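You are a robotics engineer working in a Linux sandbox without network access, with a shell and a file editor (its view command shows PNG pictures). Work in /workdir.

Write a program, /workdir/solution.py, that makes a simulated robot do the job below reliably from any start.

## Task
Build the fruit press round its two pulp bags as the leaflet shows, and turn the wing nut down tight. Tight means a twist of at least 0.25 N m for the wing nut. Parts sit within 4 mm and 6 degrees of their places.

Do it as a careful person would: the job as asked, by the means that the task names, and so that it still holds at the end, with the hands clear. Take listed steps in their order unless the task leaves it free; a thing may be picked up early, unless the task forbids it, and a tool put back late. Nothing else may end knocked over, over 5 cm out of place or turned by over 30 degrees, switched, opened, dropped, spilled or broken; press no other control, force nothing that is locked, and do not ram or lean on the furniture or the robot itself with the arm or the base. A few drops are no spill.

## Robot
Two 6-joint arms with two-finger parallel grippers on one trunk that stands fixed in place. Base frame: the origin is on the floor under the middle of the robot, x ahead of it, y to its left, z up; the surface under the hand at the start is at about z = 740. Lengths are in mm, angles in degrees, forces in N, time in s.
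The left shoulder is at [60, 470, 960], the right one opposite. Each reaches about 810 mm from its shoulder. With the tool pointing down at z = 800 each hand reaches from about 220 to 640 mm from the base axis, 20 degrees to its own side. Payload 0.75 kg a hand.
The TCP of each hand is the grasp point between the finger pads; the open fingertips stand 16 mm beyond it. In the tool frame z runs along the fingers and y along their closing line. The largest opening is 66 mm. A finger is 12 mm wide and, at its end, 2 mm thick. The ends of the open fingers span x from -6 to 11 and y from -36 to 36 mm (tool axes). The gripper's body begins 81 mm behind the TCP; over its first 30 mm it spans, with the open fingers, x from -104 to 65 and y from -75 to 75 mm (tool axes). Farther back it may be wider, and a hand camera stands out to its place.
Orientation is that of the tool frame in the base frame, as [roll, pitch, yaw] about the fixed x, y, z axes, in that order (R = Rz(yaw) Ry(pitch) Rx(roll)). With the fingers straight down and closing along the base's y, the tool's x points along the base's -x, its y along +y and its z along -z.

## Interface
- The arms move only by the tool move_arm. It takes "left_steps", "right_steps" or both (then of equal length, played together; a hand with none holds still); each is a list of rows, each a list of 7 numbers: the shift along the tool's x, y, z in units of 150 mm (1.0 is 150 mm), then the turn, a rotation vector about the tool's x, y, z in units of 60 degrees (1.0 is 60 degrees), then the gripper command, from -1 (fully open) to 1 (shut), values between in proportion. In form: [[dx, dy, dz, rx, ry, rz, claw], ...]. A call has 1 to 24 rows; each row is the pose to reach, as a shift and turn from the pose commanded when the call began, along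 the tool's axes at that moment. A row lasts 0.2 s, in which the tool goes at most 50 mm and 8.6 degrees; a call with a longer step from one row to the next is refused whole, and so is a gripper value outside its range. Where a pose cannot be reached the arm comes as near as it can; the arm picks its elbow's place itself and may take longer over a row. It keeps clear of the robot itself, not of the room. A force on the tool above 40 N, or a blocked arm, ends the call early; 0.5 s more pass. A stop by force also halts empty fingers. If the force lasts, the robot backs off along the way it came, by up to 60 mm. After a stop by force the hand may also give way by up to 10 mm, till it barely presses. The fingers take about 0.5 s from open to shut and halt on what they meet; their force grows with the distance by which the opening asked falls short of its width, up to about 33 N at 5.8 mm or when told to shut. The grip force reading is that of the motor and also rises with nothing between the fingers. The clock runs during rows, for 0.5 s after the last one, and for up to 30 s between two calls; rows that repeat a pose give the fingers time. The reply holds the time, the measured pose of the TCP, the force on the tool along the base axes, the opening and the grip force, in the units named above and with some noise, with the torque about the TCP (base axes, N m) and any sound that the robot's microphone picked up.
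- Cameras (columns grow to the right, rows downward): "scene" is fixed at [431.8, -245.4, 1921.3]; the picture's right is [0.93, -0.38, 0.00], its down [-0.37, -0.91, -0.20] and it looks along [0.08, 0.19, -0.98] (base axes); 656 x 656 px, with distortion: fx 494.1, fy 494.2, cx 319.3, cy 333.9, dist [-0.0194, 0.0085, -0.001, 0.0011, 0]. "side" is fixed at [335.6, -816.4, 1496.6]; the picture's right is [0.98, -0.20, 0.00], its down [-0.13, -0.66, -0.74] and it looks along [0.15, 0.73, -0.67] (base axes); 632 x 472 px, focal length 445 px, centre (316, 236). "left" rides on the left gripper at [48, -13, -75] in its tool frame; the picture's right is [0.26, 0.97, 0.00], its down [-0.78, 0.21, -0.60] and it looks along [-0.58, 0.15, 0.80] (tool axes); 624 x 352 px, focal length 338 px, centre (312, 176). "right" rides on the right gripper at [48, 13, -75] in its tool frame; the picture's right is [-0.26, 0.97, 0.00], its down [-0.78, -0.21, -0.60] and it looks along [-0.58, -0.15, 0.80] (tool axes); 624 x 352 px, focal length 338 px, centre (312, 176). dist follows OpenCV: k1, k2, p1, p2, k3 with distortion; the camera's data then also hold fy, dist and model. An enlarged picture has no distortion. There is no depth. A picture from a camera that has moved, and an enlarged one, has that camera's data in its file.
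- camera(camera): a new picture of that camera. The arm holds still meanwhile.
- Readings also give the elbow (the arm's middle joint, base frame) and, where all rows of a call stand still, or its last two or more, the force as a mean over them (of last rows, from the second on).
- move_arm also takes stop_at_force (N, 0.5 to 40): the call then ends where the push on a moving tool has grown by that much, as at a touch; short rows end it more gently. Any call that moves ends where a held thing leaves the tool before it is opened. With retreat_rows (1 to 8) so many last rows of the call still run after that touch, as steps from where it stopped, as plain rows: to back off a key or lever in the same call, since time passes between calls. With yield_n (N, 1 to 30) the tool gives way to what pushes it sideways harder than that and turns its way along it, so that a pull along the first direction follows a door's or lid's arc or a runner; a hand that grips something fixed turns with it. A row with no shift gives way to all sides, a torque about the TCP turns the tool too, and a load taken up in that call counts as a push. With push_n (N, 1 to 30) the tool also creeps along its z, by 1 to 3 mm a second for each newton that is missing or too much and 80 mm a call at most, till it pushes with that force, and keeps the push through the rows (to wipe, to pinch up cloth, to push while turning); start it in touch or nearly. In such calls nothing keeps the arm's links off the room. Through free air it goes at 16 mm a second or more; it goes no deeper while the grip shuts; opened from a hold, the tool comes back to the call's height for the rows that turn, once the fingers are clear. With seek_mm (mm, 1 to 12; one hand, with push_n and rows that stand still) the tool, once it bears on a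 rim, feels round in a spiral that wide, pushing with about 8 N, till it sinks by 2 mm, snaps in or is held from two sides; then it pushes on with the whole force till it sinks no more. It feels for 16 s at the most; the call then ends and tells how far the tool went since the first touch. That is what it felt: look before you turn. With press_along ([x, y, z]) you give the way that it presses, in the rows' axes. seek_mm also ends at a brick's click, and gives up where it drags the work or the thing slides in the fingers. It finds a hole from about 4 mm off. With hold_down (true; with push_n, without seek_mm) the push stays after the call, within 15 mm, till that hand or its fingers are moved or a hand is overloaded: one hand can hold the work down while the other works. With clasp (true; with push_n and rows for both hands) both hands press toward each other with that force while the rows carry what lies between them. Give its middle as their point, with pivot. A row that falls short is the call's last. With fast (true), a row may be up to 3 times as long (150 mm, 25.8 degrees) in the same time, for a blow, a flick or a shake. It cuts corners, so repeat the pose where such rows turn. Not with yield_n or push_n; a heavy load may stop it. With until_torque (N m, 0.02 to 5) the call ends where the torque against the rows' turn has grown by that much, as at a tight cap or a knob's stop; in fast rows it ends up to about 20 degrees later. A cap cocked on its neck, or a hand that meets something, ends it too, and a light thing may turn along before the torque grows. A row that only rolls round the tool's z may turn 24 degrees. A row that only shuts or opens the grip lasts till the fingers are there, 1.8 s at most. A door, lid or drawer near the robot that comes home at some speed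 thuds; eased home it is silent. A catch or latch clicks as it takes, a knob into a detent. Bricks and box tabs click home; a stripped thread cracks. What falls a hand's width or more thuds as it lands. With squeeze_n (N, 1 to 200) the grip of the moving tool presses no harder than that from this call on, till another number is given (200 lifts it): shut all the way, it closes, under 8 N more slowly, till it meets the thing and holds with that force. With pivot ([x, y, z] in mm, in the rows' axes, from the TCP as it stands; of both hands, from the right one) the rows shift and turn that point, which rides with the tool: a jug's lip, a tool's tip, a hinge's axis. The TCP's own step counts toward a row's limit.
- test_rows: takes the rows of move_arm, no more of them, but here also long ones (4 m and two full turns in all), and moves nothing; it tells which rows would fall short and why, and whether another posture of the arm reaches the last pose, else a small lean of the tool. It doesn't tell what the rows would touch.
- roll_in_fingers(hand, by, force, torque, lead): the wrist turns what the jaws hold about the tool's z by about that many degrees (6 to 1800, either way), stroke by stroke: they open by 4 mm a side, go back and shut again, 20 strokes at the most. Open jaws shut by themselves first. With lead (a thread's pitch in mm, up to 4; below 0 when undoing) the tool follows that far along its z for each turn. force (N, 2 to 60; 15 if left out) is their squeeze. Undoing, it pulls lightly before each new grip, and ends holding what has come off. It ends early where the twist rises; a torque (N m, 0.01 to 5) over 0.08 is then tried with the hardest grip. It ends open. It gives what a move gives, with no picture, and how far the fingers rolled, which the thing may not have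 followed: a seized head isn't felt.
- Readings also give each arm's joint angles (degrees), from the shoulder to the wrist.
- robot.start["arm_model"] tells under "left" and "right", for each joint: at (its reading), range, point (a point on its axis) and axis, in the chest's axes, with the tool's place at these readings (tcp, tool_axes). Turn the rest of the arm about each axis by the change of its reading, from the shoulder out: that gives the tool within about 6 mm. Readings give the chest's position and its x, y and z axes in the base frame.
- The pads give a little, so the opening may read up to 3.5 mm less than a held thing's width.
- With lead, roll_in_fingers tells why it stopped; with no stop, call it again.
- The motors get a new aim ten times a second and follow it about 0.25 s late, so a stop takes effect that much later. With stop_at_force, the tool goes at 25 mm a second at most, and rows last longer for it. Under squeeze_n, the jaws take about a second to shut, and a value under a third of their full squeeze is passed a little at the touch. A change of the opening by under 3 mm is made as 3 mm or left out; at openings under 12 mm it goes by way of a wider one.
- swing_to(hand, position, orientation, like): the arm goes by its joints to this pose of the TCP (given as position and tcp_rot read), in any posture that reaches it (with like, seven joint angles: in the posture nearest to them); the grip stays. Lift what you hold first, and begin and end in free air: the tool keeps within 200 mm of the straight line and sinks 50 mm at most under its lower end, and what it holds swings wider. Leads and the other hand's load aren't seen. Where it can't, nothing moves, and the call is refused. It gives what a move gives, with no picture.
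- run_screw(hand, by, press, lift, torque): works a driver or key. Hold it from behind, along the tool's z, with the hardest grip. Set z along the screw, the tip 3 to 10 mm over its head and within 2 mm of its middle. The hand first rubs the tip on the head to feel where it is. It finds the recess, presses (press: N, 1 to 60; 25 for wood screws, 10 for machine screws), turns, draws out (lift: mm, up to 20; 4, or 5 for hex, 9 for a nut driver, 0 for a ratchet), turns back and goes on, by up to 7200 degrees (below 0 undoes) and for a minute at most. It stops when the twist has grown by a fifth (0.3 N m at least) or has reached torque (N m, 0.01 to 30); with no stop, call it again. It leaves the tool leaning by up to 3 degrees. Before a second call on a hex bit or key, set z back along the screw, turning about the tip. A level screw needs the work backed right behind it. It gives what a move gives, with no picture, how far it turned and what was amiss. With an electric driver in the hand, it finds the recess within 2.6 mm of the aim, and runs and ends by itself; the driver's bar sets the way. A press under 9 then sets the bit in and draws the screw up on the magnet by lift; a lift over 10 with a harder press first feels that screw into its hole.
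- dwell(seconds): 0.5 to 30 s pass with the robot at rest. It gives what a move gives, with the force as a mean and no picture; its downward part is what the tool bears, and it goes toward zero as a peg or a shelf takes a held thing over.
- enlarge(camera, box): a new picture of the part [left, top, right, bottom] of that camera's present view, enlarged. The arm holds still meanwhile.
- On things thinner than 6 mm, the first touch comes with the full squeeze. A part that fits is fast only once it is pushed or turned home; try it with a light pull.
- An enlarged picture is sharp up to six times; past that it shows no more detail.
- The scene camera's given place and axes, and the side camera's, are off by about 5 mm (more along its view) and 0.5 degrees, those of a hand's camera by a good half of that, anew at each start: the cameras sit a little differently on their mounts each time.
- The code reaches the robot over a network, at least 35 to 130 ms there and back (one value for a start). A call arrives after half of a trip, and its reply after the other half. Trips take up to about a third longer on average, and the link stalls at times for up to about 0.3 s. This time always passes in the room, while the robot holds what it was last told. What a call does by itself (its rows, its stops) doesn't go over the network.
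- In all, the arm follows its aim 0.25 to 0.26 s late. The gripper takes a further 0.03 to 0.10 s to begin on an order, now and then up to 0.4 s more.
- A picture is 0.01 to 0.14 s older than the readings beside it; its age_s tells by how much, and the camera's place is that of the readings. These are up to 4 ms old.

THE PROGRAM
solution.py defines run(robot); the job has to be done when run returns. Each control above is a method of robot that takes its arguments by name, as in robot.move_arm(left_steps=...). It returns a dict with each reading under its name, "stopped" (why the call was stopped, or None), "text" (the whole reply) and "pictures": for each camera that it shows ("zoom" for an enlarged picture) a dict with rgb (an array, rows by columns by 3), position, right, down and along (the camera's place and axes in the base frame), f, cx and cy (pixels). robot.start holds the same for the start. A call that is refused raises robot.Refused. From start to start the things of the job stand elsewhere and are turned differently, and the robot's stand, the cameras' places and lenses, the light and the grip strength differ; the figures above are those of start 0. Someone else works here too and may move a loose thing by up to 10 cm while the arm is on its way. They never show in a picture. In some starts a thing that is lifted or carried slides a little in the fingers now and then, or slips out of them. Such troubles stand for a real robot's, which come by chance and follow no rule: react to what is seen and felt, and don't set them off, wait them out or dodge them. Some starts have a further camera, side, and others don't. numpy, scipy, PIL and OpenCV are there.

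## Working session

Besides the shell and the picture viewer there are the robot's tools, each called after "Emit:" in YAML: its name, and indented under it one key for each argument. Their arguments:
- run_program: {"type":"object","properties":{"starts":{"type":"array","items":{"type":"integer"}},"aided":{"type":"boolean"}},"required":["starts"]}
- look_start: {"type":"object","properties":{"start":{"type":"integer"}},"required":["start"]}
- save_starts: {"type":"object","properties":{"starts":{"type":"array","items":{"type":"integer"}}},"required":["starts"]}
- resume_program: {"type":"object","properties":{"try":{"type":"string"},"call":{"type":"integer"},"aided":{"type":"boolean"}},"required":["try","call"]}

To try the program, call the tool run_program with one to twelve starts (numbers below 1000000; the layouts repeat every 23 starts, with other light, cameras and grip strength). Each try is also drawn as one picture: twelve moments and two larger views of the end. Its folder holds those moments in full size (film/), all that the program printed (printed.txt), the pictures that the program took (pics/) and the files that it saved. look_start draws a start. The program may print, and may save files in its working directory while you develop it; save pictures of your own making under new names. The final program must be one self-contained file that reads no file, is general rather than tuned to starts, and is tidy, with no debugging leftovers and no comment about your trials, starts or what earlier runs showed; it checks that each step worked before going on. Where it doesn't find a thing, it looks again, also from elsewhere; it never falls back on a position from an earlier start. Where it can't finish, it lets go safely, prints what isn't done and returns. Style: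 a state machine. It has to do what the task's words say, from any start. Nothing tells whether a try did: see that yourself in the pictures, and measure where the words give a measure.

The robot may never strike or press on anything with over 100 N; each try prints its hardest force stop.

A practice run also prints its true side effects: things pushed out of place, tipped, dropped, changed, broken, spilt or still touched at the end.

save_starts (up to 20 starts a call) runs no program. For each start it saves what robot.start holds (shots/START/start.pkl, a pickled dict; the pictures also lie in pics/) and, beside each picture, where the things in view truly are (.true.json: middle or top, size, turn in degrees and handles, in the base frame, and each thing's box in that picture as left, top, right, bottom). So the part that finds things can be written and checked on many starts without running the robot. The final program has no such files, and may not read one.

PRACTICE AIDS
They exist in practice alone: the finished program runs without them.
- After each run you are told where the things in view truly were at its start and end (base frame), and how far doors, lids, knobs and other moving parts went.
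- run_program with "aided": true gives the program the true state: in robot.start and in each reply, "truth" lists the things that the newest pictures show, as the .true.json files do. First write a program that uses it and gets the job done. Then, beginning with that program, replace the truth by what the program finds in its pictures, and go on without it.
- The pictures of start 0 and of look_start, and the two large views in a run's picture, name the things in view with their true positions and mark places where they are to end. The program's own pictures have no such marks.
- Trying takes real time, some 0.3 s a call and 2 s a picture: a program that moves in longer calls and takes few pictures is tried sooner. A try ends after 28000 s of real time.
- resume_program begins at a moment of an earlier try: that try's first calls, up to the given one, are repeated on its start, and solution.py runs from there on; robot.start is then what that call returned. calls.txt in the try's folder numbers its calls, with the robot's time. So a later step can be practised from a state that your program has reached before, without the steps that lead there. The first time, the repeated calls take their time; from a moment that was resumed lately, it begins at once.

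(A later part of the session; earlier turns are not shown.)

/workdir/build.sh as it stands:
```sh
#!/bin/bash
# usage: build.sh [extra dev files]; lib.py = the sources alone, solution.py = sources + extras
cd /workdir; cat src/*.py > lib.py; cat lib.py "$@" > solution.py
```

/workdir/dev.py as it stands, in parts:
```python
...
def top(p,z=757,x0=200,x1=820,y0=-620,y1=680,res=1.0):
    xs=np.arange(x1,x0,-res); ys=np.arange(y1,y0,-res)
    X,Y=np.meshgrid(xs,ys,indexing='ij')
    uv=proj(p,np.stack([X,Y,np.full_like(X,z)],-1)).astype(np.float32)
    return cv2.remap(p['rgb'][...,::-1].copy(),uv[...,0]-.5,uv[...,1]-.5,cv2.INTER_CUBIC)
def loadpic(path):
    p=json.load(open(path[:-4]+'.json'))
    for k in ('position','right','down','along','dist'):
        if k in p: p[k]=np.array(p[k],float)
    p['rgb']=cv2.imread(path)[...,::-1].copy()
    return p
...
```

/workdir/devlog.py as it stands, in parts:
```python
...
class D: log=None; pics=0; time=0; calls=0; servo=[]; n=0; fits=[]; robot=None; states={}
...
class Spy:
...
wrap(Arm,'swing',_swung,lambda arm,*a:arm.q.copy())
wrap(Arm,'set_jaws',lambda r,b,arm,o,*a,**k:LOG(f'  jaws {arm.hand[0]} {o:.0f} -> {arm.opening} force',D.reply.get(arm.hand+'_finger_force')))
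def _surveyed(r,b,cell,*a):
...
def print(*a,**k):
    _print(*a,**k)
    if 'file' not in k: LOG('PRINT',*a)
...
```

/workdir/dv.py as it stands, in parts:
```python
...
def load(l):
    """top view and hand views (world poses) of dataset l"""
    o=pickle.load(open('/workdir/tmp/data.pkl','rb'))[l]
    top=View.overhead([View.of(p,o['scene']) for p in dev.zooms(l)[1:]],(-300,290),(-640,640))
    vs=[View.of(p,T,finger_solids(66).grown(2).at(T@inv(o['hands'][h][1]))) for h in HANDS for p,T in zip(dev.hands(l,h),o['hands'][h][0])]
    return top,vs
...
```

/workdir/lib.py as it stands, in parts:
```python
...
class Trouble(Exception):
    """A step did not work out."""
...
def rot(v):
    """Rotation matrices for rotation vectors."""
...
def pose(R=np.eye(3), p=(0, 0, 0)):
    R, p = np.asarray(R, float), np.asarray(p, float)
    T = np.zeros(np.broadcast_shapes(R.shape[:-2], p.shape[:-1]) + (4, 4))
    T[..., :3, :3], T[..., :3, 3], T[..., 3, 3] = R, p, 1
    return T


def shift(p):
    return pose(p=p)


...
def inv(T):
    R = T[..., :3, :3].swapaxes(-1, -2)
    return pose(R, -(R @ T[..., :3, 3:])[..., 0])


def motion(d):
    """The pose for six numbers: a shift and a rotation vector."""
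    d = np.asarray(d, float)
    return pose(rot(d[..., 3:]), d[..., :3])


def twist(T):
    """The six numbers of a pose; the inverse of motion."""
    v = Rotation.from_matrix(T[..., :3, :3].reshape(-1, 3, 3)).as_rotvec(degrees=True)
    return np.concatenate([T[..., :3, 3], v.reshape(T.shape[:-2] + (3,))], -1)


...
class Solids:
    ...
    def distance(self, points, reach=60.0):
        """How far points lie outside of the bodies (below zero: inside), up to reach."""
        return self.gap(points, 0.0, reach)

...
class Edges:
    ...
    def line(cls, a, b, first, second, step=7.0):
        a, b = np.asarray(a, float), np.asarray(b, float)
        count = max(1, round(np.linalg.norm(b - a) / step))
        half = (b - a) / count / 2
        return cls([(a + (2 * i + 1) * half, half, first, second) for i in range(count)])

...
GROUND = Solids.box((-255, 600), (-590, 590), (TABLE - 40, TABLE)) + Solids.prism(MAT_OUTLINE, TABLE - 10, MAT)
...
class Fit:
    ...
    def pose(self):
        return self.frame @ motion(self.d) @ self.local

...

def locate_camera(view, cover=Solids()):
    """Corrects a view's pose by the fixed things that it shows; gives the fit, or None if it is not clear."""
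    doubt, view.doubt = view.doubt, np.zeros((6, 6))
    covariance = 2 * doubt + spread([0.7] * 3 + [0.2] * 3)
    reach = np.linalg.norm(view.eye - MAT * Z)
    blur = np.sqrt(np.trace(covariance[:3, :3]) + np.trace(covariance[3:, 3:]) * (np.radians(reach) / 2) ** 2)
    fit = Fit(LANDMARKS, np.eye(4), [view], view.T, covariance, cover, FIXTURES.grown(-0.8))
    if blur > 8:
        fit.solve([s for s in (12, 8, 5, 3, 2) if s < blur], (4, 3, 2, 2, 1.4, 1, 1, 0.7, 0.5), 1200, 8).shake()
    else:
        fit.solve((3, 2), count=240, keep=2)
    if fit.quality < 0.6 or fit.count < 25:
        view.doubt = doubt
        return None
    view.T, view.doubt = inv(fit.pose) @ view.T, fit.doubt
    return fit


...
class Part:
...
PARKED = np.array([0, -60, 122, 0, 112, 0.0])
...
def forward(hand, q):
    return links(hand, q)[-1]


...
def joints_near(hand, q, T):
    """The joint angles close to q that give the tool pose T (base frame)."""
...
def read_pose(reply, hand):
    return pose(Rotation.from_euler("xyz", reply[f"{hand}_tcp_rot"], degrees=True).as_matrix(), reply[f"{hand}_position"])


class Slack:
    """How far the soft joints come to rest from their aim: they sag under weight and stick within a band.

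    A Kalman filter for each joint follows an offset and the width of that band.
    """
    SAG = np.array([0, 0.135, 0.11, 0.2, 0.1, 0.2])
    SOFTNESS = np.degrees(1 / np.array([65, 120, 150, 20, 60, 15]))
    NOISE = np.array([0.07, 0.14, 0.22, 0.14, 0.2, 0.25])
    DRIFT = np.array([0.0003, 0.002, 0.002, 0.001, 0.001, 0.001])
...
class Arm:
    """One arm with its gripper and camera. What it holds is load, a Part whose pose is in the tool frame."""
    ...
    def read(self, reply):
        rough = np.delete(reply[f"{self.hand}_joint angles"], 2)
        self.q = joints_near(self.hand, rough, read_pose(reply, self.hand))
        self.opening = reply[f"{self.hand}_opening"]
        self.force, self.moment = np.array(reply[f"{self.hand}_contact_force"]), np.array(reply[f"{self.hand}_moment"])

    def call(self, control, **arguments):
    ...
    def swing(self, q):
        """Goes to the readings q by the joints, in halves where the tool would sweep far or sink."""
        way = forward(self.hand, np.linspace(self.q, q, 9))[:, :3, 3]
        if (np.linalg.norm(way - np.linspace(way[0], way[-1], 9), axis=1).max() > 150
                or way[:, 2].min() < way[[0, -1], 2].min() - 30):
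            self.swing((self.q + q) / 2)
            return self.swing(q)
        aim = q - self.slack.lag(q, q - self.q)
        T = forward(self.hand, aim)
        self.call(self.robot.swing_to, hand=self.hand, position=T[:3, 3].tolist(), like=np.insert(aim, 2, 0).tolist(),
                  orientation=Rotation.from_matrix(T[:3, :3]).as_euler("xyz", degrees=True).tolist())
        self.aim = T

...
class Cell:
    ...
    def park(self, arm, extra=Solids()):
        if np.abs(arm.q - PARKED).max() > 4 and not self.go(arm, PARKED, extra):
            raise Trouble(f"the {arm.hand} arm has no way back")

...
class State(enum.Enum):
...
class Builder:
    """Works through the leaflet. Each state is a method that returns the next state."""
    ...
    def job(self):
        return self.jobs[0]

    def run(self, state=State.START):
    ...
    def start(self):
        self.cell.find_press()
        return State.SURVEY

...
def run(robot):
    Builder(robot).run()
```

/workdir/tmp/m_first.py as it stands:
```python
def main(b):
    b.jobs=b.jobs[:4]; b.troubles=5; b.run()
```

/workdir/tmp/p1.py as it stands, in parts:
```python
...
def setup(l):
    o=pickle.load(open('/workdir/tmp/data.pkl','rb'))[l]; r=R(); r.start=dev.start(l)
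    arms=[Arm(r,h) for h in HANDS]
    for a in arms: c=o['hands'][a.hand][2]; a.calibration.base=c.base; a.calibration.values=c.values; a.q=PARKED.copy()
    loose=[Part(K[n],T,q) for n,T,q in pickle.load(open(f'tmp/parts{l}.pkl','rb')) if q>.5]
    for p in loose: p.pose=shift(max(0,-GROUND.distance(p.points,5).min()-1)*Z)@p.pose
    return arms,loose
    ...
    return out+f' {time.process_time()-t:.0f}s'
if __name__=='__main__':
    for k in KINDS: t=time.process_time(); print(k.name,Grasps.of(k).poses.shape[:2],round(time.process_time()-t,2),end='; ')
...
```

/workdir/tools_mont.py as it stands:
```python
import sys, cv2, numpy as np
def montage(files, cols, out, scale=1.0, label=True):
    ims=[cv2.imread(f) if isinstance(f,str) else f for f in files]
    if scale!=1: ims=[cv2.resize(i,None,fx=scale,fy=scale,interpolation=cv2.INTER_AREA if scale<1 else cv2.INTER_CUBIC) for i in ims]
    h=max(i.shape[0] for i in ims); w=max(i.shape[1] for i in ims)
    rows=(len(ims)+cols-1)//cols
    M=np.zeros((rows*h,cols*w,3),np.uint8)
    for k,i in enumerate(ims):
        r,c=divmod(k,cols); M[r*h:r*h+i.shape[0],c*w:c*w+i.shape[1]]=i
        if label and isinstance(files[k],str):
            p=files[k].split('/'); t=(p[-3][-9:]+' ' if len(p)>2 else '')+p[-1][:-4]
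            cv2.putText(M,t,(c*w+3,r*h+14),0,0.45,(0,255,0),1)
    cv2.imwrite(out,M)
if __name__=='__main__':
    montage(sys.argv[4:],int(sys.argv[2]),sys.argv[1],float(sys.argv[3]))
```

```bash
cd /workdir && cat > mock.py <<'E'
"""Kinematic mock: perfect arms, no pictures. usage: ./py mock.py layouts..."""
import sys, os, pickle, time, traceback, numpy as np, dev
def one(l):
    os.makedirs(f'/workdir/tmp/mock{l}',exist_ok=True); os.chdir(f'/workdir/tmp/mock{l}')
    G={'__name__':'sol'}; exec(compile(open('/workdir/lib.py').read()+open('/workdir/devlog.py').read(),'sol.py','exec'),G)
    class S: pass
    s=S(); s.__dict__=G; K={k.name:k for k in s.KINDS}
    o=pickle.load(open('/workdir/tmp/data.pkl','rb'))[l]
    class Robot:
        class Refused(Exception): pass
        def __init__(r):
            r.start=dev.start(l); r.t=0; r.q={h:np.delete(r.start[h+'_joint angles'],2).astype(float) for h in s.HANDS}; r.open={h:66. for h in s.HANDS}; r.b=None; r.gripped={}
        def reply(r):
            d=dict(time=r.t,stopped=None,text='')
            for h in s.HANDS:
                T=s.forward(h,r.q[h]); d.update({h+'_position':T[:3,3],h+'_tcp_rot':s.Rotation.from_matrix(T[:3,:3]).as_euler('xyz',degrees=True),h+'_joint angles':np.insert(r.q[h],2,0),h+'_opening':r.open[h],h+'_contact_force':[0,0,0],h+'_moment':[0,0,0],h+'_finger_force':0})
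            return d
        def swing_to(r,hand,position,orientation,like): r.q[hand]=np.delete(like,2); r.t+=2.5; return r.reply()
        def dwell(r,seconds): r.t+=seconds; return r.reply()
        def move_arm(r,**k):
            for h in s.HANDS:
                if h+'_steps' in k:
                    rows=np.array(k[h+'_steps']); T=s.forward(h,r.q[h]); prev=T; assert len(rows)<=24
                    for row in rows:
                        N=T@s.motion(row[:6]*[150,150,150,60,60,60]); d=s.twist(s.inv(prev)@N); prev=N
                        if np.linalg.norm(d[:3])>50 or np.linalg.norm(d[3:])>8.6: raise r.Refused(f'step {d}')
                        r.q[h]=s.joints_near(h,r.q[h],N)
                    r.open[h]=max(33*(1-rows[-1,6]),r.gripped.get(h,0)); r.t+=.5+.2*len(rows)
            return r.reply()
        def camera(r,camera):
            a=[a for a in r.b.cell.arms if a.hand==camera][0]; T=s.forward(camera,r.q[camera])@a.calibration.given_mount
            return dict(pictures={camera:dict(rgb=np.zeros((352,624,3),np.uint8),position=T[:3,3],right=T[:3,0],down=T[:3,1],along=T[:3,2],f=338,cx=312,cy=176)})
        def enlarge(r,camera,box): return dict(pictures=dict(zoom=dict(rgb=np.zeros((64,64,3),np.uint8),f=338,cx=32,cy=32)))
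    r=Robot(); b=r.b=s.Builder(s.Spy(r)); c=b.cell
    def find_press():
        for a in c.arms: a.swing(s.PARKED); a.calibration.base=o['hands'][a.hand][2].base
        c.scene=o['scene']
    def survey(*a):
        for a in c.arms: c.park(a)
        if not c.loose and not c.built:
            c.loose=[s.Part(K[n],T,q) for n,T,q in pickle.load(open(f'/workdir/tmp/parts{l}.pkl','rb')) if q>.5]
            for p in c.loose: p.pose=s.shift(max(0,-s.GROUND.distance(p.points,5).min()-1)*s.Z)@p.pose
        else: raise s.Trouble('skip')
    c.find_press,c.survey=find_press,survey; c.measure=lambda part,*a,**k:s.Part(part.kind,part.pose,.8); G['locate_camera']=lambda *a:None
    s.Slack.lag=lambda self,q,ch:0*q; s.Slack.learn=lambda *a:None
    take=G['take']
    def take2(cell,taking,*a):
        r.gripped[taking.arm.hand]=taking.width; return take(cell,taking,*a)
    G['take']=take2
    rec=b.recover; skipped=[]
    def recover():
        skipped.append(b.job.kind.name); b.troubles=0
        for a in c.arms: a.hold(None); r.q[a.hand]=s.PARKED.copy(); a.read(r.reply()); a.aim=s.forward(a.hand,a.q)
        c.built.append(s.Part(b.job.kind,b.job.goal)); b.jobs.pop(0); return s.State.CHOOSE if b.jobs else s.State.FINISH
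    b.recover=recover
    hold=s.Arm.hold
    def hold2(a,load):
        if not load: r.gripped.pop(a.hand,None)
        hold(a,load)
    s.Arm.hold=hold2; out=[]; G['_print']=lambda *a,**k:print(*a,**k) if 'file' in k else out.append(' '.join(map(str,a)))
    t=time.process_time()
    try: b.run()
    except Exception: out.append(traceback.format_exc()[-900:])
    return f'{l}: sim {r.t:.0f}s pics {s.D.pics} calls {s.D.calls} cpu {time.process_time()-t:.0f} | '+' | '.join(out)
if __name__=='__main__':
    from multiprocessing import Pool
    for o in Pool(2).imap(one,list(map(int,sys.argv[1:])) or range(23)): print(o,flush=True)
E
time ./py mock.py 0 3
```

```text
0: sim 830s pics 246 calls 762 cpu 36 | PUT: the left arm finds no way to its work | the press is built
3: sim 886s pics 246 calls 800 cpu 33 | CHOOSE: no stave is in view | HAND_OVER: the left arm finds no way to the other hand | the press is builtsol.py:1643: UserWarning: Gimbal lock detected. Setting third angle to zero since it is not possible to uniquely determine all angles.
sol.py:2010: UserWarning: Gimbal lock detected. Setting third angle to zero since it is not possible to uniquely determine all angles.
sol.py:1643: UserWarning: Gimbal lock detected. Setting third angle to zero since it is not possible to uniquely determine all angles.
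sol.py:2010: UserWarning: Gimbal lock detected. Setting third angle to zero since it is not possible to uniquely determine all angles.

real	0m37.589s
user	1m10.139s
sys	0m0.621s
```

```bash
cd /workdir && python - <<'E'
p='src/45_arm.py'; s=open(p).read()
s=s.replace('''class Slack:''','''def roll_pitch_yaw(T):
    yaw = np.degrees(np.arctan2(T[1, 0], T[0, 0]))
    R = rot(-yaw * Z) @ T[:3, :3]
    return [*np.degrees([np.arctan2(-R[1, 2], R[1, 1]), np.arctan2(-R[2, 0], R[0, 0])]).tolist(), float(yaw)]


class Slack:''')
s=s.replace('''        self.call(self.robot.swing_to, hand=self.hand, position=T[:3, 3].tolist(), like=np.insert(aim, 2, 0).tolist(),
                  orientation=Rotation.from_matrix(T[:3, :3]).as_euler("xyz", degrees=True).tolist())''','''        self.call(self.robot.swing_to, hand=self.hand, position=T[:3, 3].tolist(), orientation=roll_pitch_yaw(T),
                  like=np.insert(aim, 2, 0).tolist())''')
open(p,'w').write(s)
E
./py -c "
from lib import *
for R in Rotation.random(5).as_matrix().tolist()+[rot(90*Y)@rot(30*Z)]:
    R=np.array(R); print(abs(Rotation.from_euler('xyz',roll_pitch_yaw(pose(R)),degrees=True).as_matrix()-R).max())"; ./build.sh devlog.py tmp/m_first.py
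```

```text
4.718447854656915e-16
1.1102230246251565e-16
3.3306690738754696e-16
1.1102230246251565e-16
2.220446049250313e-16
1.1102230246251565e-16
```

Emit:
run_program:
  starts: [0,3]

```text
start 0: the program ran to its end; ended at 214 s after 192 calls; force stops 0; side effects: none; picture: runs/014_start0/film.png
truly, at the start (base frame, mm): spindle sleeve middle [355.0, -175.0, 792.0], turned -90.0 degrees; stave middle [629.0, 164.0, 757.0], turned -179.0 degrees; stave middle [310.0, 35.0, 812.0], turned -79.0 degrees; stave middle [580.0, 480.0, 745.0], turned -64.0 degrees; stave middle [464.0, 298.0, 757.0], turned -128.0 degrees; stave middle [334.0, -96.0, 757.0], turned 175.0 degrees; stave middle [645.0, 406.0, 752.0], turned -169.0 degrees; stave middle [528.0, 158.0, 781.0], turned 128.0 degrees; stave middle [440.0, 332.0, 767.0], turned 64.0 degrees; stave middle [444.0, 386.0, 757.0], turned 144.0 degrees; stave middle [542.0, 394.0, 757.0], turned -85.0 degrees; top hoop middle [362.0, 214.0, 761.0], turned 9.0 degrees; pulp bag middle [626.0, -212.0, 795.0], turned 55.0 degrees; half-round board middle [308.0, -404.0, 763.0], turned 39.0 degrees; press block middle [275.0, -220.0, 751.0], turned -74.0 degrees; pulp bag middle [590.0, -428.0, 795.0], turned -102.0 degrees
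truly, at the end (base frame, mm): spindle sleeve middle [355.0, -175.0, 792.0], turned -90.0 degrees; stave middle [629.0, 164.0, 757.0], turned -179.0 degrees; stave middle [310.0, 35.0, 812.0], turned -79.0 degrees; stave middle [580.0, 480.0, 745.0], turned -64.0 degrees; stave middle [464.0, 298.0, 757.0], turned -128.0 degrees; stave middle [334.0, -96.0, 757.0], turned 175.0 degrees; stave middle [645.0, 406.0, 752.0], turned -169.0 degrees; stave middle [528.0, 158.0, 781.0], turned 128.0 degrees; stave middle [440.0, 332.0, 767.0], turned 64.0 degrees; stave middle [444.0, 386.0, 757.0], turned 144.0 degrees; stave middle [542.0, 394.0, 757.0], turned -85.0 degrees; top hoop middle [362.0, 214.0, 761.0], turned 9.0 degrees; pulp bag middle [626.0, -212.0, 795.0], turned 55.0 degrees; half-round board middle [308.0, -404.0, 763.0], turned 39.0 degrees; press block middle [275.0, -220.0, 751.0], turned -74.0 degrees; pulp bag middle [590.0, -428.0, 795.0], turned -102.0 degrees
PICK: the sleeve is not where it was
PICK: the sleeve is not where it was
PICK: the sleeve is not in the right hand
not done: sleeve, stave, stave, stave
time 214 calls 192 pics 71 cpu 38

start 3: the program ran to its end; ended at 217 s after 188 calls; force stops 0; side effects: none; picture: runs/014_start3/film.png
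truly, at the start (base frame, mm): spindle sleeve middle [355.0, -75.0, 792.0], turned -90.0 degrees; stave middle [685.0, 263.0, 751.0], turned -180.0 degrees; stave middle [559.0, 264.0, 781.0], turned 145.0 degrees; stave middle [600.0, 472.0, 757.0], turned 176.0 degrees; stave middle [332.0, 161.0, 757.0], turned -23.0 degrees; stave middle [427.0, 433.0, 757.0], turned 169.0 degrees; stave middle [535.0, 592.0, 745.0], turned 10.0 degrees; stave middle [462.0, 538.0, 753.0], turned 90.0 degrees; stave middle [690.0, 329.0, 751.0], turned 0.0 degrees; stave middle [523.0, 464.0, 812.0], turned -55.0 degrees; stave middle [334.0, 99.0, 757.0], turned -27.0 degrees; top hoop middle [347.0, 305.0, 761.0], turned -31.0 degrees; pulp bag middle [647.0, -117.0, 793.0], turned 167.0 degrees; half-round board middle [497.0, -101.0, 763.0], turned 103.0 degrees; press block middle [645.0, -240.0, 762.0], turned 8.0 degrees; pulp bag middle [554.0, -287.0, 795.0], turned -91.0 degrees
truly, at the end (base frame, mm): spindle sleeve middle [355.0, -75.0, 792.0], turned -90.0 degrees; stave middle [685.0, 263.0, 751.0], turned -180.0 degrees; stave middle [559.0, 264.0, 781.0], turned 145.0 degrees; stave middle [600.0, 472.0, 757.0], turned 176.0 degrees; stave middle [332.0, 161.0, 757.0], turned -23.0 degrees; stave middle [427.0, 433.0, 757.0], turned 169.0 degrees; stave middle [535.0, 592.0, 745.0], turned 10.0 degrees; stave middle [462.0, 538.0, 753.0], turned 90.0 degrees; stave middle [690.0, 329.0, 751.0], turned 0.0 degrees; stave middle [523.0, 464.0, 812.0], turned -55.0 degrees; stave middle [334.0, 99.0, 757.0], turned -27.0 degrees; top hoop middle [347.0, 305.0, 761.0], turned -31.0 degrees; pulp bag middle [647.0, -117.0, 793.0], turned 167.0 degrees; half-round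 board middle [497.0, -101.0, 763.0], turned 103.0 degrees; press block middle [645.0, -240.0, 762.0], turned 8.0 degrees; pulp bag middle [554.0, -287.0, 795.0], turned -91.0 degrees
PICK: the left arm refused a move: it found no way there; nothing moved
PICK: the left arm refused a move: it found no way there; nothing moved
PICK: the left arm refused a move: it found no way there; nothing moved
not done: sleeve, stave, stave, stave
time 217 calls 188 pics 67 cpu 39
```

```bash
cd /workdir; head -62 runs/014_start0/log.txt | cut -c1-420; ls runs/014_start0 runs/014_start0/fits
```

```text
   0.0 c0 cpu1 START sleeve 
   2.4 c1 cpu1   swing l [  0 -60 122   0 112   0] err [-0.8 -0.4 -0.1  0.3  0.2 -0.9]
   4.6 c2 cpu1   swing r [  0 -60 122   0 112   0] err [-0.2 -0.4 -0.2  0.1  0.2 -0.5]
   4.6 c3 cpu1 SURVEY sleeve 
   4.6 c11 cpu2     cam top q0.83 n498 [ 0.   5.  -1.9] [-0.01, 0.01, 0.17]
   8.8 c12 cpu2   swing l [ 26  12 104  73  51  30] err [ 0.1  0.1  0.2 -0.2 -0.4  0.1]
  10.0 c13 cpu2   glide l 4mm miss [ 0.7 -0.5 -0.6] F [-4.  2.  0.] open 65.9
  10.0 c14 cpu2     cam 10 q0.82 n312 [13.3 -3.5  7.3] [-1.21, -6.12, 7.0]
  11.8 c15 cpu3   swing l [10 35 81 72 84 15] err [-0.1 -0.3  0.4 -0.4 -0.2  0.3]
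  12.8 c16 cpu3   glide l 6mm miss [ 0.6 -0.3  1.8] F [-2.  1.  2.] open 65.9
  12.8 c17 cpu3     cam 11 q0.77 n332 [ 1.6 -0.9 -0.3] [-0.04, -0.13, -0.07]
  14.5 c18 cpu3   swing l [ 44  11 105  35  43  23] err [-0.  -0.1 -0.  -0.1 -0.   0.1]
  15.5 c19 cpu3   glide l 6mm miss [-1.6 -0.3 -0.7] F [-3.  4.  1.] open 65.9
  15.5 c20 cpu3     cam 12 q0.78 n240 [2.4 0.8 0.8] [-0.31, -0.18, 0.03]
  16.7 c21 cpu3   swing l [ 44   3 105  35  43  24] err [ 0.  -0.2 -0.1 -0.2 -0.  -0. ]
  18.4 c22 cpu3   swing l [11 23 98 57 93  6] err [ 0.  -0.1  0.4 -0.  -0.2 -0.5]
  19.4 c23 cpu3   glide l 4mm miss [ 1.2 -0.3 -0. ] F [ 5. -0.  0.] open 65.9
  19.4 c24 cpu3     cam 13 q0.74 n91 [-0.3 -0.2  0.2] [-0.13, -0.06, -0.04]
  21.5 c25 cpu3   swing l [ 29   5 104   5  82  53] err [-0.1 -0.3 -0.1 -0.   0.  -0. ]
  22.5 c26 cpu3   glide l 6mm miss [ 0.9 -0.  -0.6] F [ 0. -0.  3.] open 65.9
  22.5 c27 cpu3     cam 14 q0.76 n32 [0.6 0.7 0.6] [-0.21, 0.14, -0.11]
  23.8 c28 cpu3   swing l [11 15 89  9 68 40] err [-0.2 -0.2  0.6  0.2 -0.1 -0.4]
  24.8 c29 cpu3   glide l 4mm miss [ 0.   1.5 -0.9] F [-6.  2. -0.] open 65.9
  24.8 c30 cpu3     cam 15 q0.82 n47 [ 0.  -0.1 -0.1] [-0.05, 0.02, -0.14]
  26.5 c31 cpu3   swing l [-3 45 57 49 99 -2] err [-0.1 -0.3  0.4 -0.1  0.1 -0.1]
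  27.5 c32 cpu3   glide l 4mm miss [0.4 0.5 1.4] F [ 4. -0.  3.] open 65.9
  27.5 c33 cpu3     cam 16 q0.76 n179 [-0.8 -0.4 -0.3] [0.0, 0.12, -0.12]
  30.5 c34 cpu3   swing l [  0 -60 122   0 112   0] err [-1.7 -0.6  0.1  0.3  0.1 -1.4]
  32.7 c35 cpu3   swing r [ 57  12  98 -58  52 -61] err [ 0.1  0.2 -0.1  0.3  0.2 -0.4]
  33.7 c36 cpu3   glide r 5mm miss [-0.1  0.3 -2.4] F [-3. -4.  1.] open 65.9
  33.7 c37 cpu4     cam 17 q0.82 n291 [ 5.6 -2.6 -3.6] [-0.17, 0.06, 1.42]
  35.8 c38 cpu4   swing r [  32   12   97  -11   37 -103] err [-0.1 -0.  -0.1  0.3  0.3 -0.3]
  36.7 c39 cpu4   glide r 4mm miss [0.6 0.1 0.7] F [-5. -2.  0.] open 65.9
  36.7 c40 cpu4     cam 18 q0.78 n313 [-0.6 -2.2 -0.1] [-0.08, 0.25, -0.07]
  38.1 c41 cpu4   swing r [  32    4   97  -11   36 -102] err [-0.1 -0.2  0.3  0.1 -0.2 -0.1]
  39.8 c42 cpu4   swing r [ 72  24  92 -55  78 -34] err [ 0.1 -0.1  0.   0.1  0.   0.2]
  40.8 c43 cpu4   glide r 4mm miss [-0.5  1.9  1.4] F [-0.  1.  3.] open 65.9
  40.8 c44 cpu4     cam 19 q0.85 n227 [-1.2  1.5 -0. ] [-0.04, 0.06, 0.03]
  42.8 c45 cpu4   swing r [ 35  11  92  -2  79 -77] err [-0.1 -0.   0.1  0.1  0.3  0.1]
  43.8 c46 cpu4   glide r 4mm miss [0.9 0.3 0.5] F [0. 0. 4.] open 65.9
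  43.8 c47 cpu4     cam 20 q0.81 n119 [-0.3  0.4  0.2] [-0.09, 0.04, 0.03]
  45.8 c48 cpu4   swing r [ 60  12 115 -56  92 -73] err [-0.2  0.3 -0.2  0.2  0.1  0.2]
  46.8 c49 cpu4   glide r 4mm miss [-0.2 -1.2  1.6] F [ 2.  5. -3.] open 65.9
  46.8 c50 cpu4     cam 21 q0.69 n43 [ 0.2  0.  -0.4] [-0.07, 0.04, -0.01]
  47.9 c51 cpu4   swing r [ 59   4 116 -57  92 -73] err [ 0.  -0.1  0.4  0.  -0.2  0.1]
  49.2 c52 cpu4   swing r [ 36  27  90 -61  88 -54] err [-0.3 -0.1  0.1  0.1  0.1  0.1]
  50.2 c53 cpu4   glide r 3mm miss [ 0.7  0.4 -0.1] F [2. 2. 2.] open 65.9
  50.2 c54 cpu4     cam 22 none
  52.1 c55 cpu4   swing r [ 16  20  86 -12  55 -88] err [ 0.   0.2 -0.1 -0.   0.3  0.1]
  53.1 c56 cpu4   glide r 3mm miss [ 0.5 -1.3  1.7] F [-0. -1.  2.] open 65.9
  53.1 c57 cpu4     cam 23 q0.79 n73 [0.1 0.3 0.2] [-0.04, 0.07, 0.01]
  55.6 c58 cpu4   swing r [  0 -60 122   0 112   0] err [-0.9 -0.4 -0.1  0.3  0.1 -0.6]
  55.6 c58 cpu4     cam 22 none
  55.6 c58 cpu12 survey hoo[-158,234,762]q74 bag[71,-408,795]q64 bag[106,-192,796]q71 nut[-62,-458,756]q73 pla[-86,-210,758]q79 sle[-165,-155,792]q61 boa[-212,-385,763]q70 boa[6,-194,764]q63 blo[-246,-200,751]q67 blo[-95,-315,764]q66 sta[-210,55,813]q78 sta[60,499,747]q75 sta[22,415,757]q78 sta[110,184,757]q77 sta[-187,-76,757]q71 sta[-80,353,767]q71 sta[-56,318,757]q72 sta[-76,407,757]q74 sta[124,426,750]q50
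  55.6 c58 cpu12 cal left [-0.1 -0.2 -0.   0.5  1.3  8.7] [-1.2  1.9 -3.8  0.2  0.2  0.1]
  55.6 c58 cpu12 cal right [ 0.1 -0.1  0.3 -0.7 -0.5 -0.2] [-0.9 -0.8  3.7  0.1 -0.1 -0.1]
  55.6 c58 cpu12 CHOOSE sleeve 
  55.6 c58 cpu14 PICK sleeve take sleeve[-165. -155.  792.] right w19 pad[ 0.  0. 30.] dir[-0.81, 0.47, -0.34] q[  22.   53.   77.   51.  103. -141.] way[ 0.  0. 70.] score 8.6 skew 0
  65.9 c59 cpu14   jaws r 29 -> 28.9 force 0.1
  68.7 c60 cpu14   swing r [  22   45   78   52  108 -135] err [-0.1 -0.1  0.1 -0.1 -0.1 -0.3]
  69.8 c61 cpu14   glide r 0mm miss [ 0.1 -0.2 -0.2] F [-3. -1. -0.] open 28.9
  69.8 c62 cpu14   fit1 take sleeve q0.00 views [24] d [0. 0. 0. 0. 0. 0.] at [-165.1 -155.5  792.3]
runs/014_start0:
calls.txt
data.pkl
film
film.png
fits
log.txt
pics
printed.txt
solution.py
states.pkl
survey23.jpg
survey23.pkl
survey46.jpg
survey46.pkl
survey69.jpg
survey69.pkl

runs/014_start0/fits:
001.jpg
002.jpg
003.jpg
004.jpg
```

```bash
cd /workdir && grep -v "cam \|swing\|glide" runs/014_start0/log.txt | tail -n +7 | cut -c1-260; grep -B3 -A1 PRINT runs/014_start3/log.txt | cut -c1-250 | head -12; python -c "
import cv2,numpy as np,glob
ims=[cv2.imread(f) for f in sorted(glob.glob('runs/014_start0/fits/*.jpg'))]
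a=np.hstack(ims); b=np.hstack([cv2.imread('runs/014_start0/pics/'+f) for f in sorted(__import__('os').listdir('runs/014_start0/pics')) if f.endswith('right.png')][-2:])
W=max(a.shape[1],b.shape[1]); P=lambda x:np.pad(x,((0,0),(0,W-x.shape[1]),(0,0)))
cv2.imwrite('tmp/a.png',np.vstack([P(a),P(b)]))"; ls runs/014_start0/pics | grep png | sed -n 26,32p
```

```text
  55.6 c58 cpu14 PICK sleeve take sleeve[-165. -155.  792.] right w19 pad[ 0.  0. 30.] dir[-0.81, 0.47, -0.34] q[  22.   53.   77.   51.  103. -141.] way[ 0.  0. 70.] score 8.6 skew 0
  65.9 c59 cpu14   jaws r 29 -> 28.9 force 0.1
  69.8 c62 cpu14   fit1 take sleeve q0.00 views [24] d [0. 0. 0. 0. 0. 0.] at [-165.1 -155.5  792.3]
  69.8 c62 cpu14 PRINT PICK: the sleeve is not where it was
  69.8 c62 cpu14 RECOVER sleeve 
  69.8 c62 cpu14 SURVEY sleeve 
 125.4 c121 cpu25 survey hoo[-158,234,761]q72 bag[71,-408,796]q58 bag[106,-192,795]q71 nut[-62,-458,756]q73 pla[-86,-210,758]q81 sle[-165,-156,792]q60 boa[-212,-385,764]q68 boa[6,-194,764]q71 blo[-95,-316,764]q73 blo[-242,-201,773]q45 sta[-210,55,813]q73 sta[6
 125.4 c121 cpu25 cal left [-0.1 -0.3  0.1  0.4  1.2  8.7] [-1.2  2.4 -3.9  0.4  0.2  0.1]
 125.4 c121 cpu25 cal right [ 0.1  0.   0.1 -0.8 -0.5 -0.2] [-1.  -0.5  4.1  0.  -0.1 -0.1]
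 125.4 c121 cpu25 CHOOSE sleeve 
 125.4 c121 cpu26 PICK sleeve take sleeve[-165. -156.  792.] right w19 pad[ 0.  0. 30.] dir[-0.81, 0.47, -0.35] q[  23.   53.   77.   51.  103. -141.] way[ 0.  0. 70.] score 8.6 skew 0
 135.4 c122 cpu26   jaws r 29 -> 28.9 force 0.1
 139.3 c125 cpu26   fit2 take sleeve q0.00 views [47] d [0. 0. 0. 0. 0. 0.] at [-165.2 -155.7  792.2]
 139.3 c125 cpu26 PRINT PICK: the sleeve is not where it was
 139.3 c125 cpu26 RECOVER sleeve 
 139.3 c125 cpu26 SURVEY sleeve 
 192.9 c181 cpu37 survey hoo[-158,234,762]q72 bag[70,-407,796]q64 bag[106,-192,796]q71 nut[-63,-458,757]q75 pla[-86,-209,759]q76 sle[-245,-200,749]q58 boa[-212,-384,765]q61 boa[6,-195,764]q66 blo[-95,-316,764]q66 blo[-61,346,762]q46 sta[-210,55,813]q76 sta[-18
 192.9 c181 cpu37 cal left [-0.1 -0.4  0.2  0.4  1.2  8.7] [-1.2  2.5 -4.   0.5  0.1  0.1]
 192.9 c181 cpu37 cal right [ 0.1  0.1  0.1 -0.8 -0.5 -0.1] [-0.7 -0.2  4.4  0.  -0.1 -0.1]
 192.9 c181 cpu37 CHOOSE sleeve 
 192.9 c181 cpu38 PICK sleeve take sleeve[-245. -200.  749.] right w19 pad[  0.   0. -30.] dir[0.44, -0.2, -0.87] q[ 70.  29. 121. -45.  42.   9.] way[-27.  -9.  64.] score 8.7 skew 0
 202.8 c182 cpu38   jaws r 29 -> 28.9 force 0.2
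 206.2 c185 cpu38   fit3 take sleeve q0.47 views [70] d [ 3.6  1.5  1.4  6.4  1.8 -0.6] at [-241.8 -198.   750.7]
 207.6 c187 cpu38   fit4 take sleeve q0.54 views [70, 71] d [-1.5 -0.2  0.8  2.6  0.7  0.8] at [-243.2 -198.3  751.5]
 212.1 c191 cpu38   jaws r 0 -> 0.0 force 25.4
 212.1 c191 cpu38 PRINT PICK: the sleeve is not in the right hand
 212.1 c191 cpu38 FINISH sleeve 
 214.4 c192 cpu38 PRINT not done: sleeve, stave, stave, stave
  70.4 c61 cpu14   swing l [ 43 -10 104 -46  87  65] err [-0.2  0.2 -0.4  0.5  0.2 -0.2]
  72.2 c62 cpu14   swing l [ 86  41  86 -92  62 130] err [ 0.3 -0.1 -0.4  0.5  0.2 -0.3]
  72.2 c62 cpu14   swing l [ 86  41  86 -92  62 130] err [ 0.3 -0.1 -0.4  0.5  0.2 -0.3]
  72.2 c63 cpu14 PRINT PICK: the left arm refused a move: it found no way there; nothing moved
  72.2 c63 cpu14 RECOVER sleeve 
--
 142.1 c122 cpu27   swing l [ 43 -10 106 -47  87  66] err [-0.1  0.3 -0.1  0.3  0.2 -0.2]
 143.8 c123 cpu27   swing l [ 85  40  89 -95  61 132] err [ 0.3 -0.3 -0.   0.5  0.  -0.2]
 143.8 c123 cpu27   swing l [ 85  40  89 -95  61 132] err [ 0.3 -0.3 -0.   0.5  0.  -0.2]
 143.8 c124 cpu27 PRINT PICK: the left arm refused a move: it found no way there; nothing moved
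 143.8 c124 cpu27 RECOVER sleeve 
--
062_right.png
066_right.png
072_right.png
075_zoom.png
076_zoom.png
077_zoom.png
078_zoom.png
```

View /workdir/tmp/a.png

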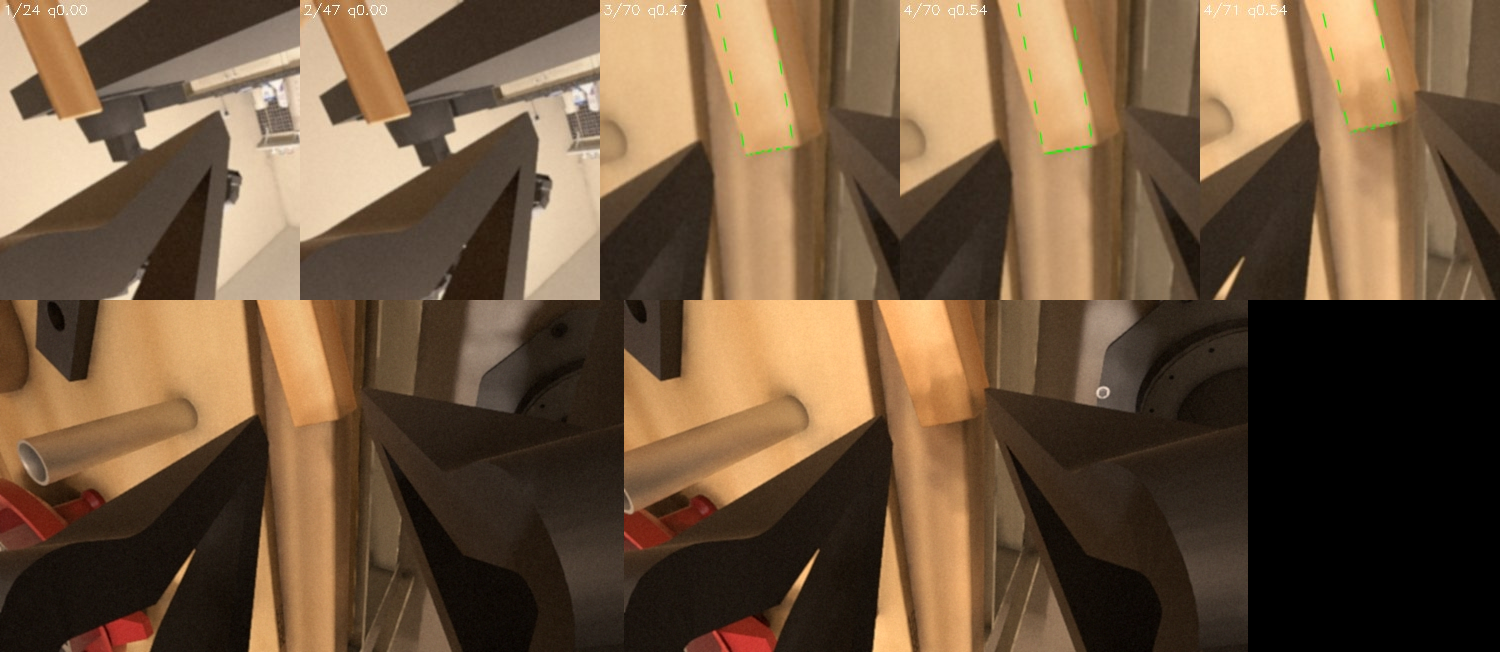

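```bash
cd /workdir && sed -n 58,66p runs/014_start3/calls.txt | cut -c1-420; grep "PICK sl" runs/014_start3/log.txt | cut -c1-250; grep "survey" runs/014_start3/log.txt | cut -c1-700;  grep "survey" runs/014_start0/log.txt | cut -c1-700; grep -c none runs/014*/log.txt; grep "cam " runs/014*/log.txt | awk '{print $7}' | sort | uniq -c | tr '\n' ' '
```

```text
58 55.5 s camera
59 57.8 s swing_to
60 68.6 s move_arm
61 70.4 s swing_to
62 72.2 s swing_to
63 74.2 s swing_to
64 76.0 s swing_to
65 76.1 s enlarge
66 76.2 s enlarge
  57.8 c59 cpu14 PICK sleeve take sleeve[-165. -155.  793.] left w19 pad[ 0.  0. 30.] dir[0.9, -0.26, -0.34] q[ 78.  53.  77. -94.  57. 124.] way[-67.  19.   1.] score 8.8 skew 0
 129.7 c120 cpu27 PICK sleeve take sleeve[-165. -155.  793.] left w19 pad[ 0.  0. 30.] dir[0.89, -0.29, -0.34] q[ 78.  53.  79. -97.  55. 126.] way[-67.  21.   1.] score 8.8 skew 0
 199.0 c182 cpu39 PICK sleeve take sleeve[-165. -155.  793.] left w19 pad[ 0.  0. 30.] dir[0.91, -0.25, -0.34] q[ 78.  54.  76. -93.  58. 124.] way[-68.  18.   1.] score 8.8 skew 0
  57.8 c59 cpu12 survey hoo[-173,225,762]q73 bag[127,-198,795]q70 bag[35,-367,794]q52 nut[-165,-356,765]q64 pla[-193,-253,759]q75 sle[-165,-155,793]q64 boa[-23,-181,764]q80 boa[-28,-376,763]q67 blo[-108,-388,764]q70 blo[125,-320,764]q66 sta[170,248,752]q73 sta[-58,458,754]q74 sta[-188,81,758]q79 sta[165,182,753]q83 sta[3,384,813]q71 sta[-186,19,758]q82 sta[80,392,758]q78 sta[16,512,745]q68 sta[-93,353,757]q77
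 129.7 c120 cpu25 survey hoo[-173,225,761]q76 bag[35,-367,794]q57 bag[127,-198,796]q71 nut[-165,-356,766]q63 pla[-193,-253,759]q70 sle[-165,-155,793]q64 boa[-23,-181,764]q81 boa[-28,-375,765]q61 blo[125,-321,763]q59 blo[-108,-387,766]q56 sta[165,183,752]q82 sta[170,248,752]q74 sta[-186,19,758]q81 sta[-93,353,757]q75 sta[-189,81,757]q77 sta[3,384,813]q70 sta[-57,459,752]q72 sta[80,393,758]q74 sta[17,512,745]q66
 199.0 c182 cpu38 survey hoo[-173,225,762]q73 bag[34,-367,796]q70 bag[127,-198,795]q68 nut[-165,-356,766]q75 pla[-193,-253,759]q77 sle[-165,-155,793]q65 boa[-28,-375,764]q75 boa[-23,-181,764]q79 blo[-108,-388,765]q71 blo[125,-321,763]q70 sta[-93,353,757]q78 sta[-186,19,757]q83 sta[-188,81,757]q77 sta[165,182,752]q82 sta[16,512,745]q73 sta[3,384,813]q65 sta[-58,458,753]q70 sta[81,393,757]q75 sta[170,249,752]q74
  55.6 c58 cpu12 survey hoo[-158,234,762]q74 bag[71,-408,795]q64 bag[106,-192,796]q71 nut[-62,-458,756]q73 pla[-86,-210,758]q79 sle[-165,-155,792]q61 boa[-212,-385,763]q70 boa[6,-194,764]q63 blo[-246,-200,751]q67 blo[-95,-315,764]q66 sta[-210,55,813]q78 sta[60,499,747]q75 sta[22,415,757]q78 sta[110,184,757]q77 sta[-187,-76,757]q71 sta[-80,353,767]q71 sta[-56,318,757]q72 sta[-76,407,757]q74 sta[124,426,750]q50
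 125.4 c121 cpu25 survey hoo[-158,234,761]q72 bag[71,-408,796]q58 bag[106,-192,795]q71 nut[-62,-458,756]q73 pla[-86,-210,758]q81 sle[-165,-156,792]q60 boa[-212,-385,764]q68 boa[6,-194,764]q71 blo[-95,-316,764]q73 blo[-242,-201,773]q45 sta[-210,55,813]q73 sta[60,501,745]q75 sta[110,184,757]q77 sta[22,414,757]q77 sta[-80,353,767]q70 sta[-187,-76,757]q66 sta[-56,318,757]q73 sta[-76,407,756]q70 sta[124,426,752]q49
 192.9 c181 cpu37 survey hoo[-158,234,762]q72 bag[70,-407,796]q64 bag[106,-192,796]q71 nut[-63,-458,757]q75 pla[-86,-209,759]q76 sle[-245,-200,749]q58 boa[-212,-384,765]q61 boa[6,-195,764]q66 blo[-95,-316,764]q66 blo[-61,346,762]q46 sta[-210,55,813]q76 sta[-187,-76,757]q71 sta[22,414,757]q76 sta[60,501,745]q76 sta[110,184,757]q79 sta[-75,407,757]q66 sta[125,426,751]q44
runs/014_start0/log.txt:10
runs/014_start3/log.txt:12
     22 none       1 q0.65       3 q0.69       3 q0.70       1 q0.71       4 q0.74       2 q0.75       5 q0.76       1 q0.77       2 q0.78       7 q0.79       5 q0.80       5 q0.81      10 q0.82       9 q0.83       2 q0.84       6 q0.85       4 q0.86       1 q0.88       5 q0.89       2 q0.90       1 q0.91 
```

View /workdir/runs/014_start3/film.png

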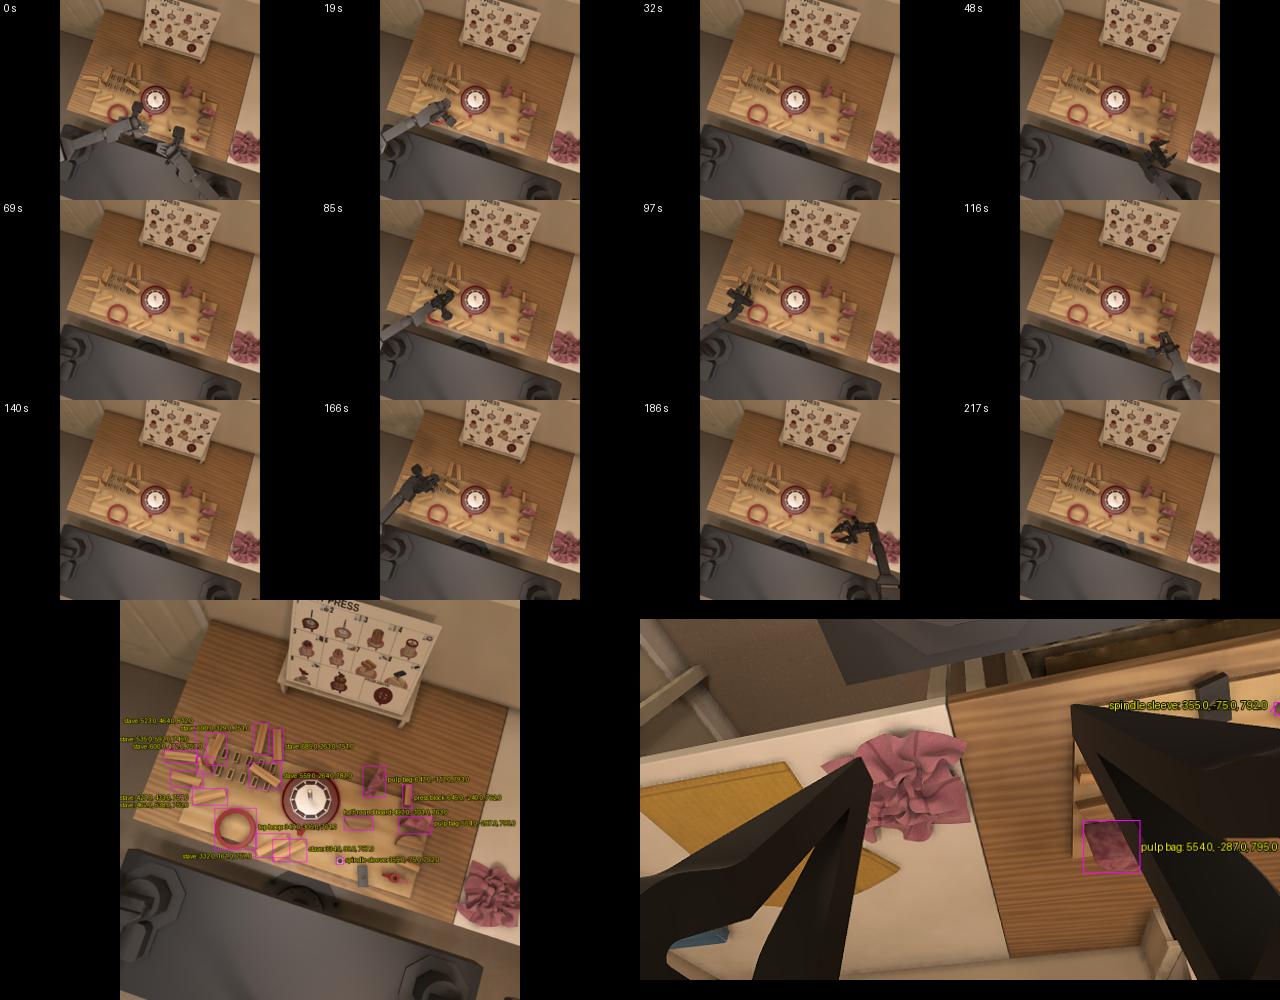

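```bash
cd /workdir && cat > tmp/a1.py <<'E'
from dv import *
p=dev.loadpic(sorted(glob.glob('runs/014_start3/pics/*_zoom.png'))[0])
a=dev.top(p,833,-350,400,-700,700,2.0)
st=dev.start(0); b=dev.top(st['pictures']['side'],833,-350,400,-700,700,2.0)
for im in (a,b):
    for x in range(-300,400,100): cv2.line(im,(0,(400-x)//2),(700,(400-x)//2),(0,255,255),1); cv2.putText(im,str(x),(2,(400-x)//2),0,.4,(0,255,255))
    for y in range(-600,700,200): cv2.line(im,((700-y)//2,0),((700-y)//2,375),(0,255,255),1)
s=cv2.resize(st['pictures']['side']['rgb'][...,::-1],(700,523))
cv2.imwrite('tmp/a.png',np.hstack([np.vstack([a,b]),np.pad(s,((0,750-523),(0,0),(0,0)))]))
E
./py tmp/a1.py
```

```text
(no output)
```

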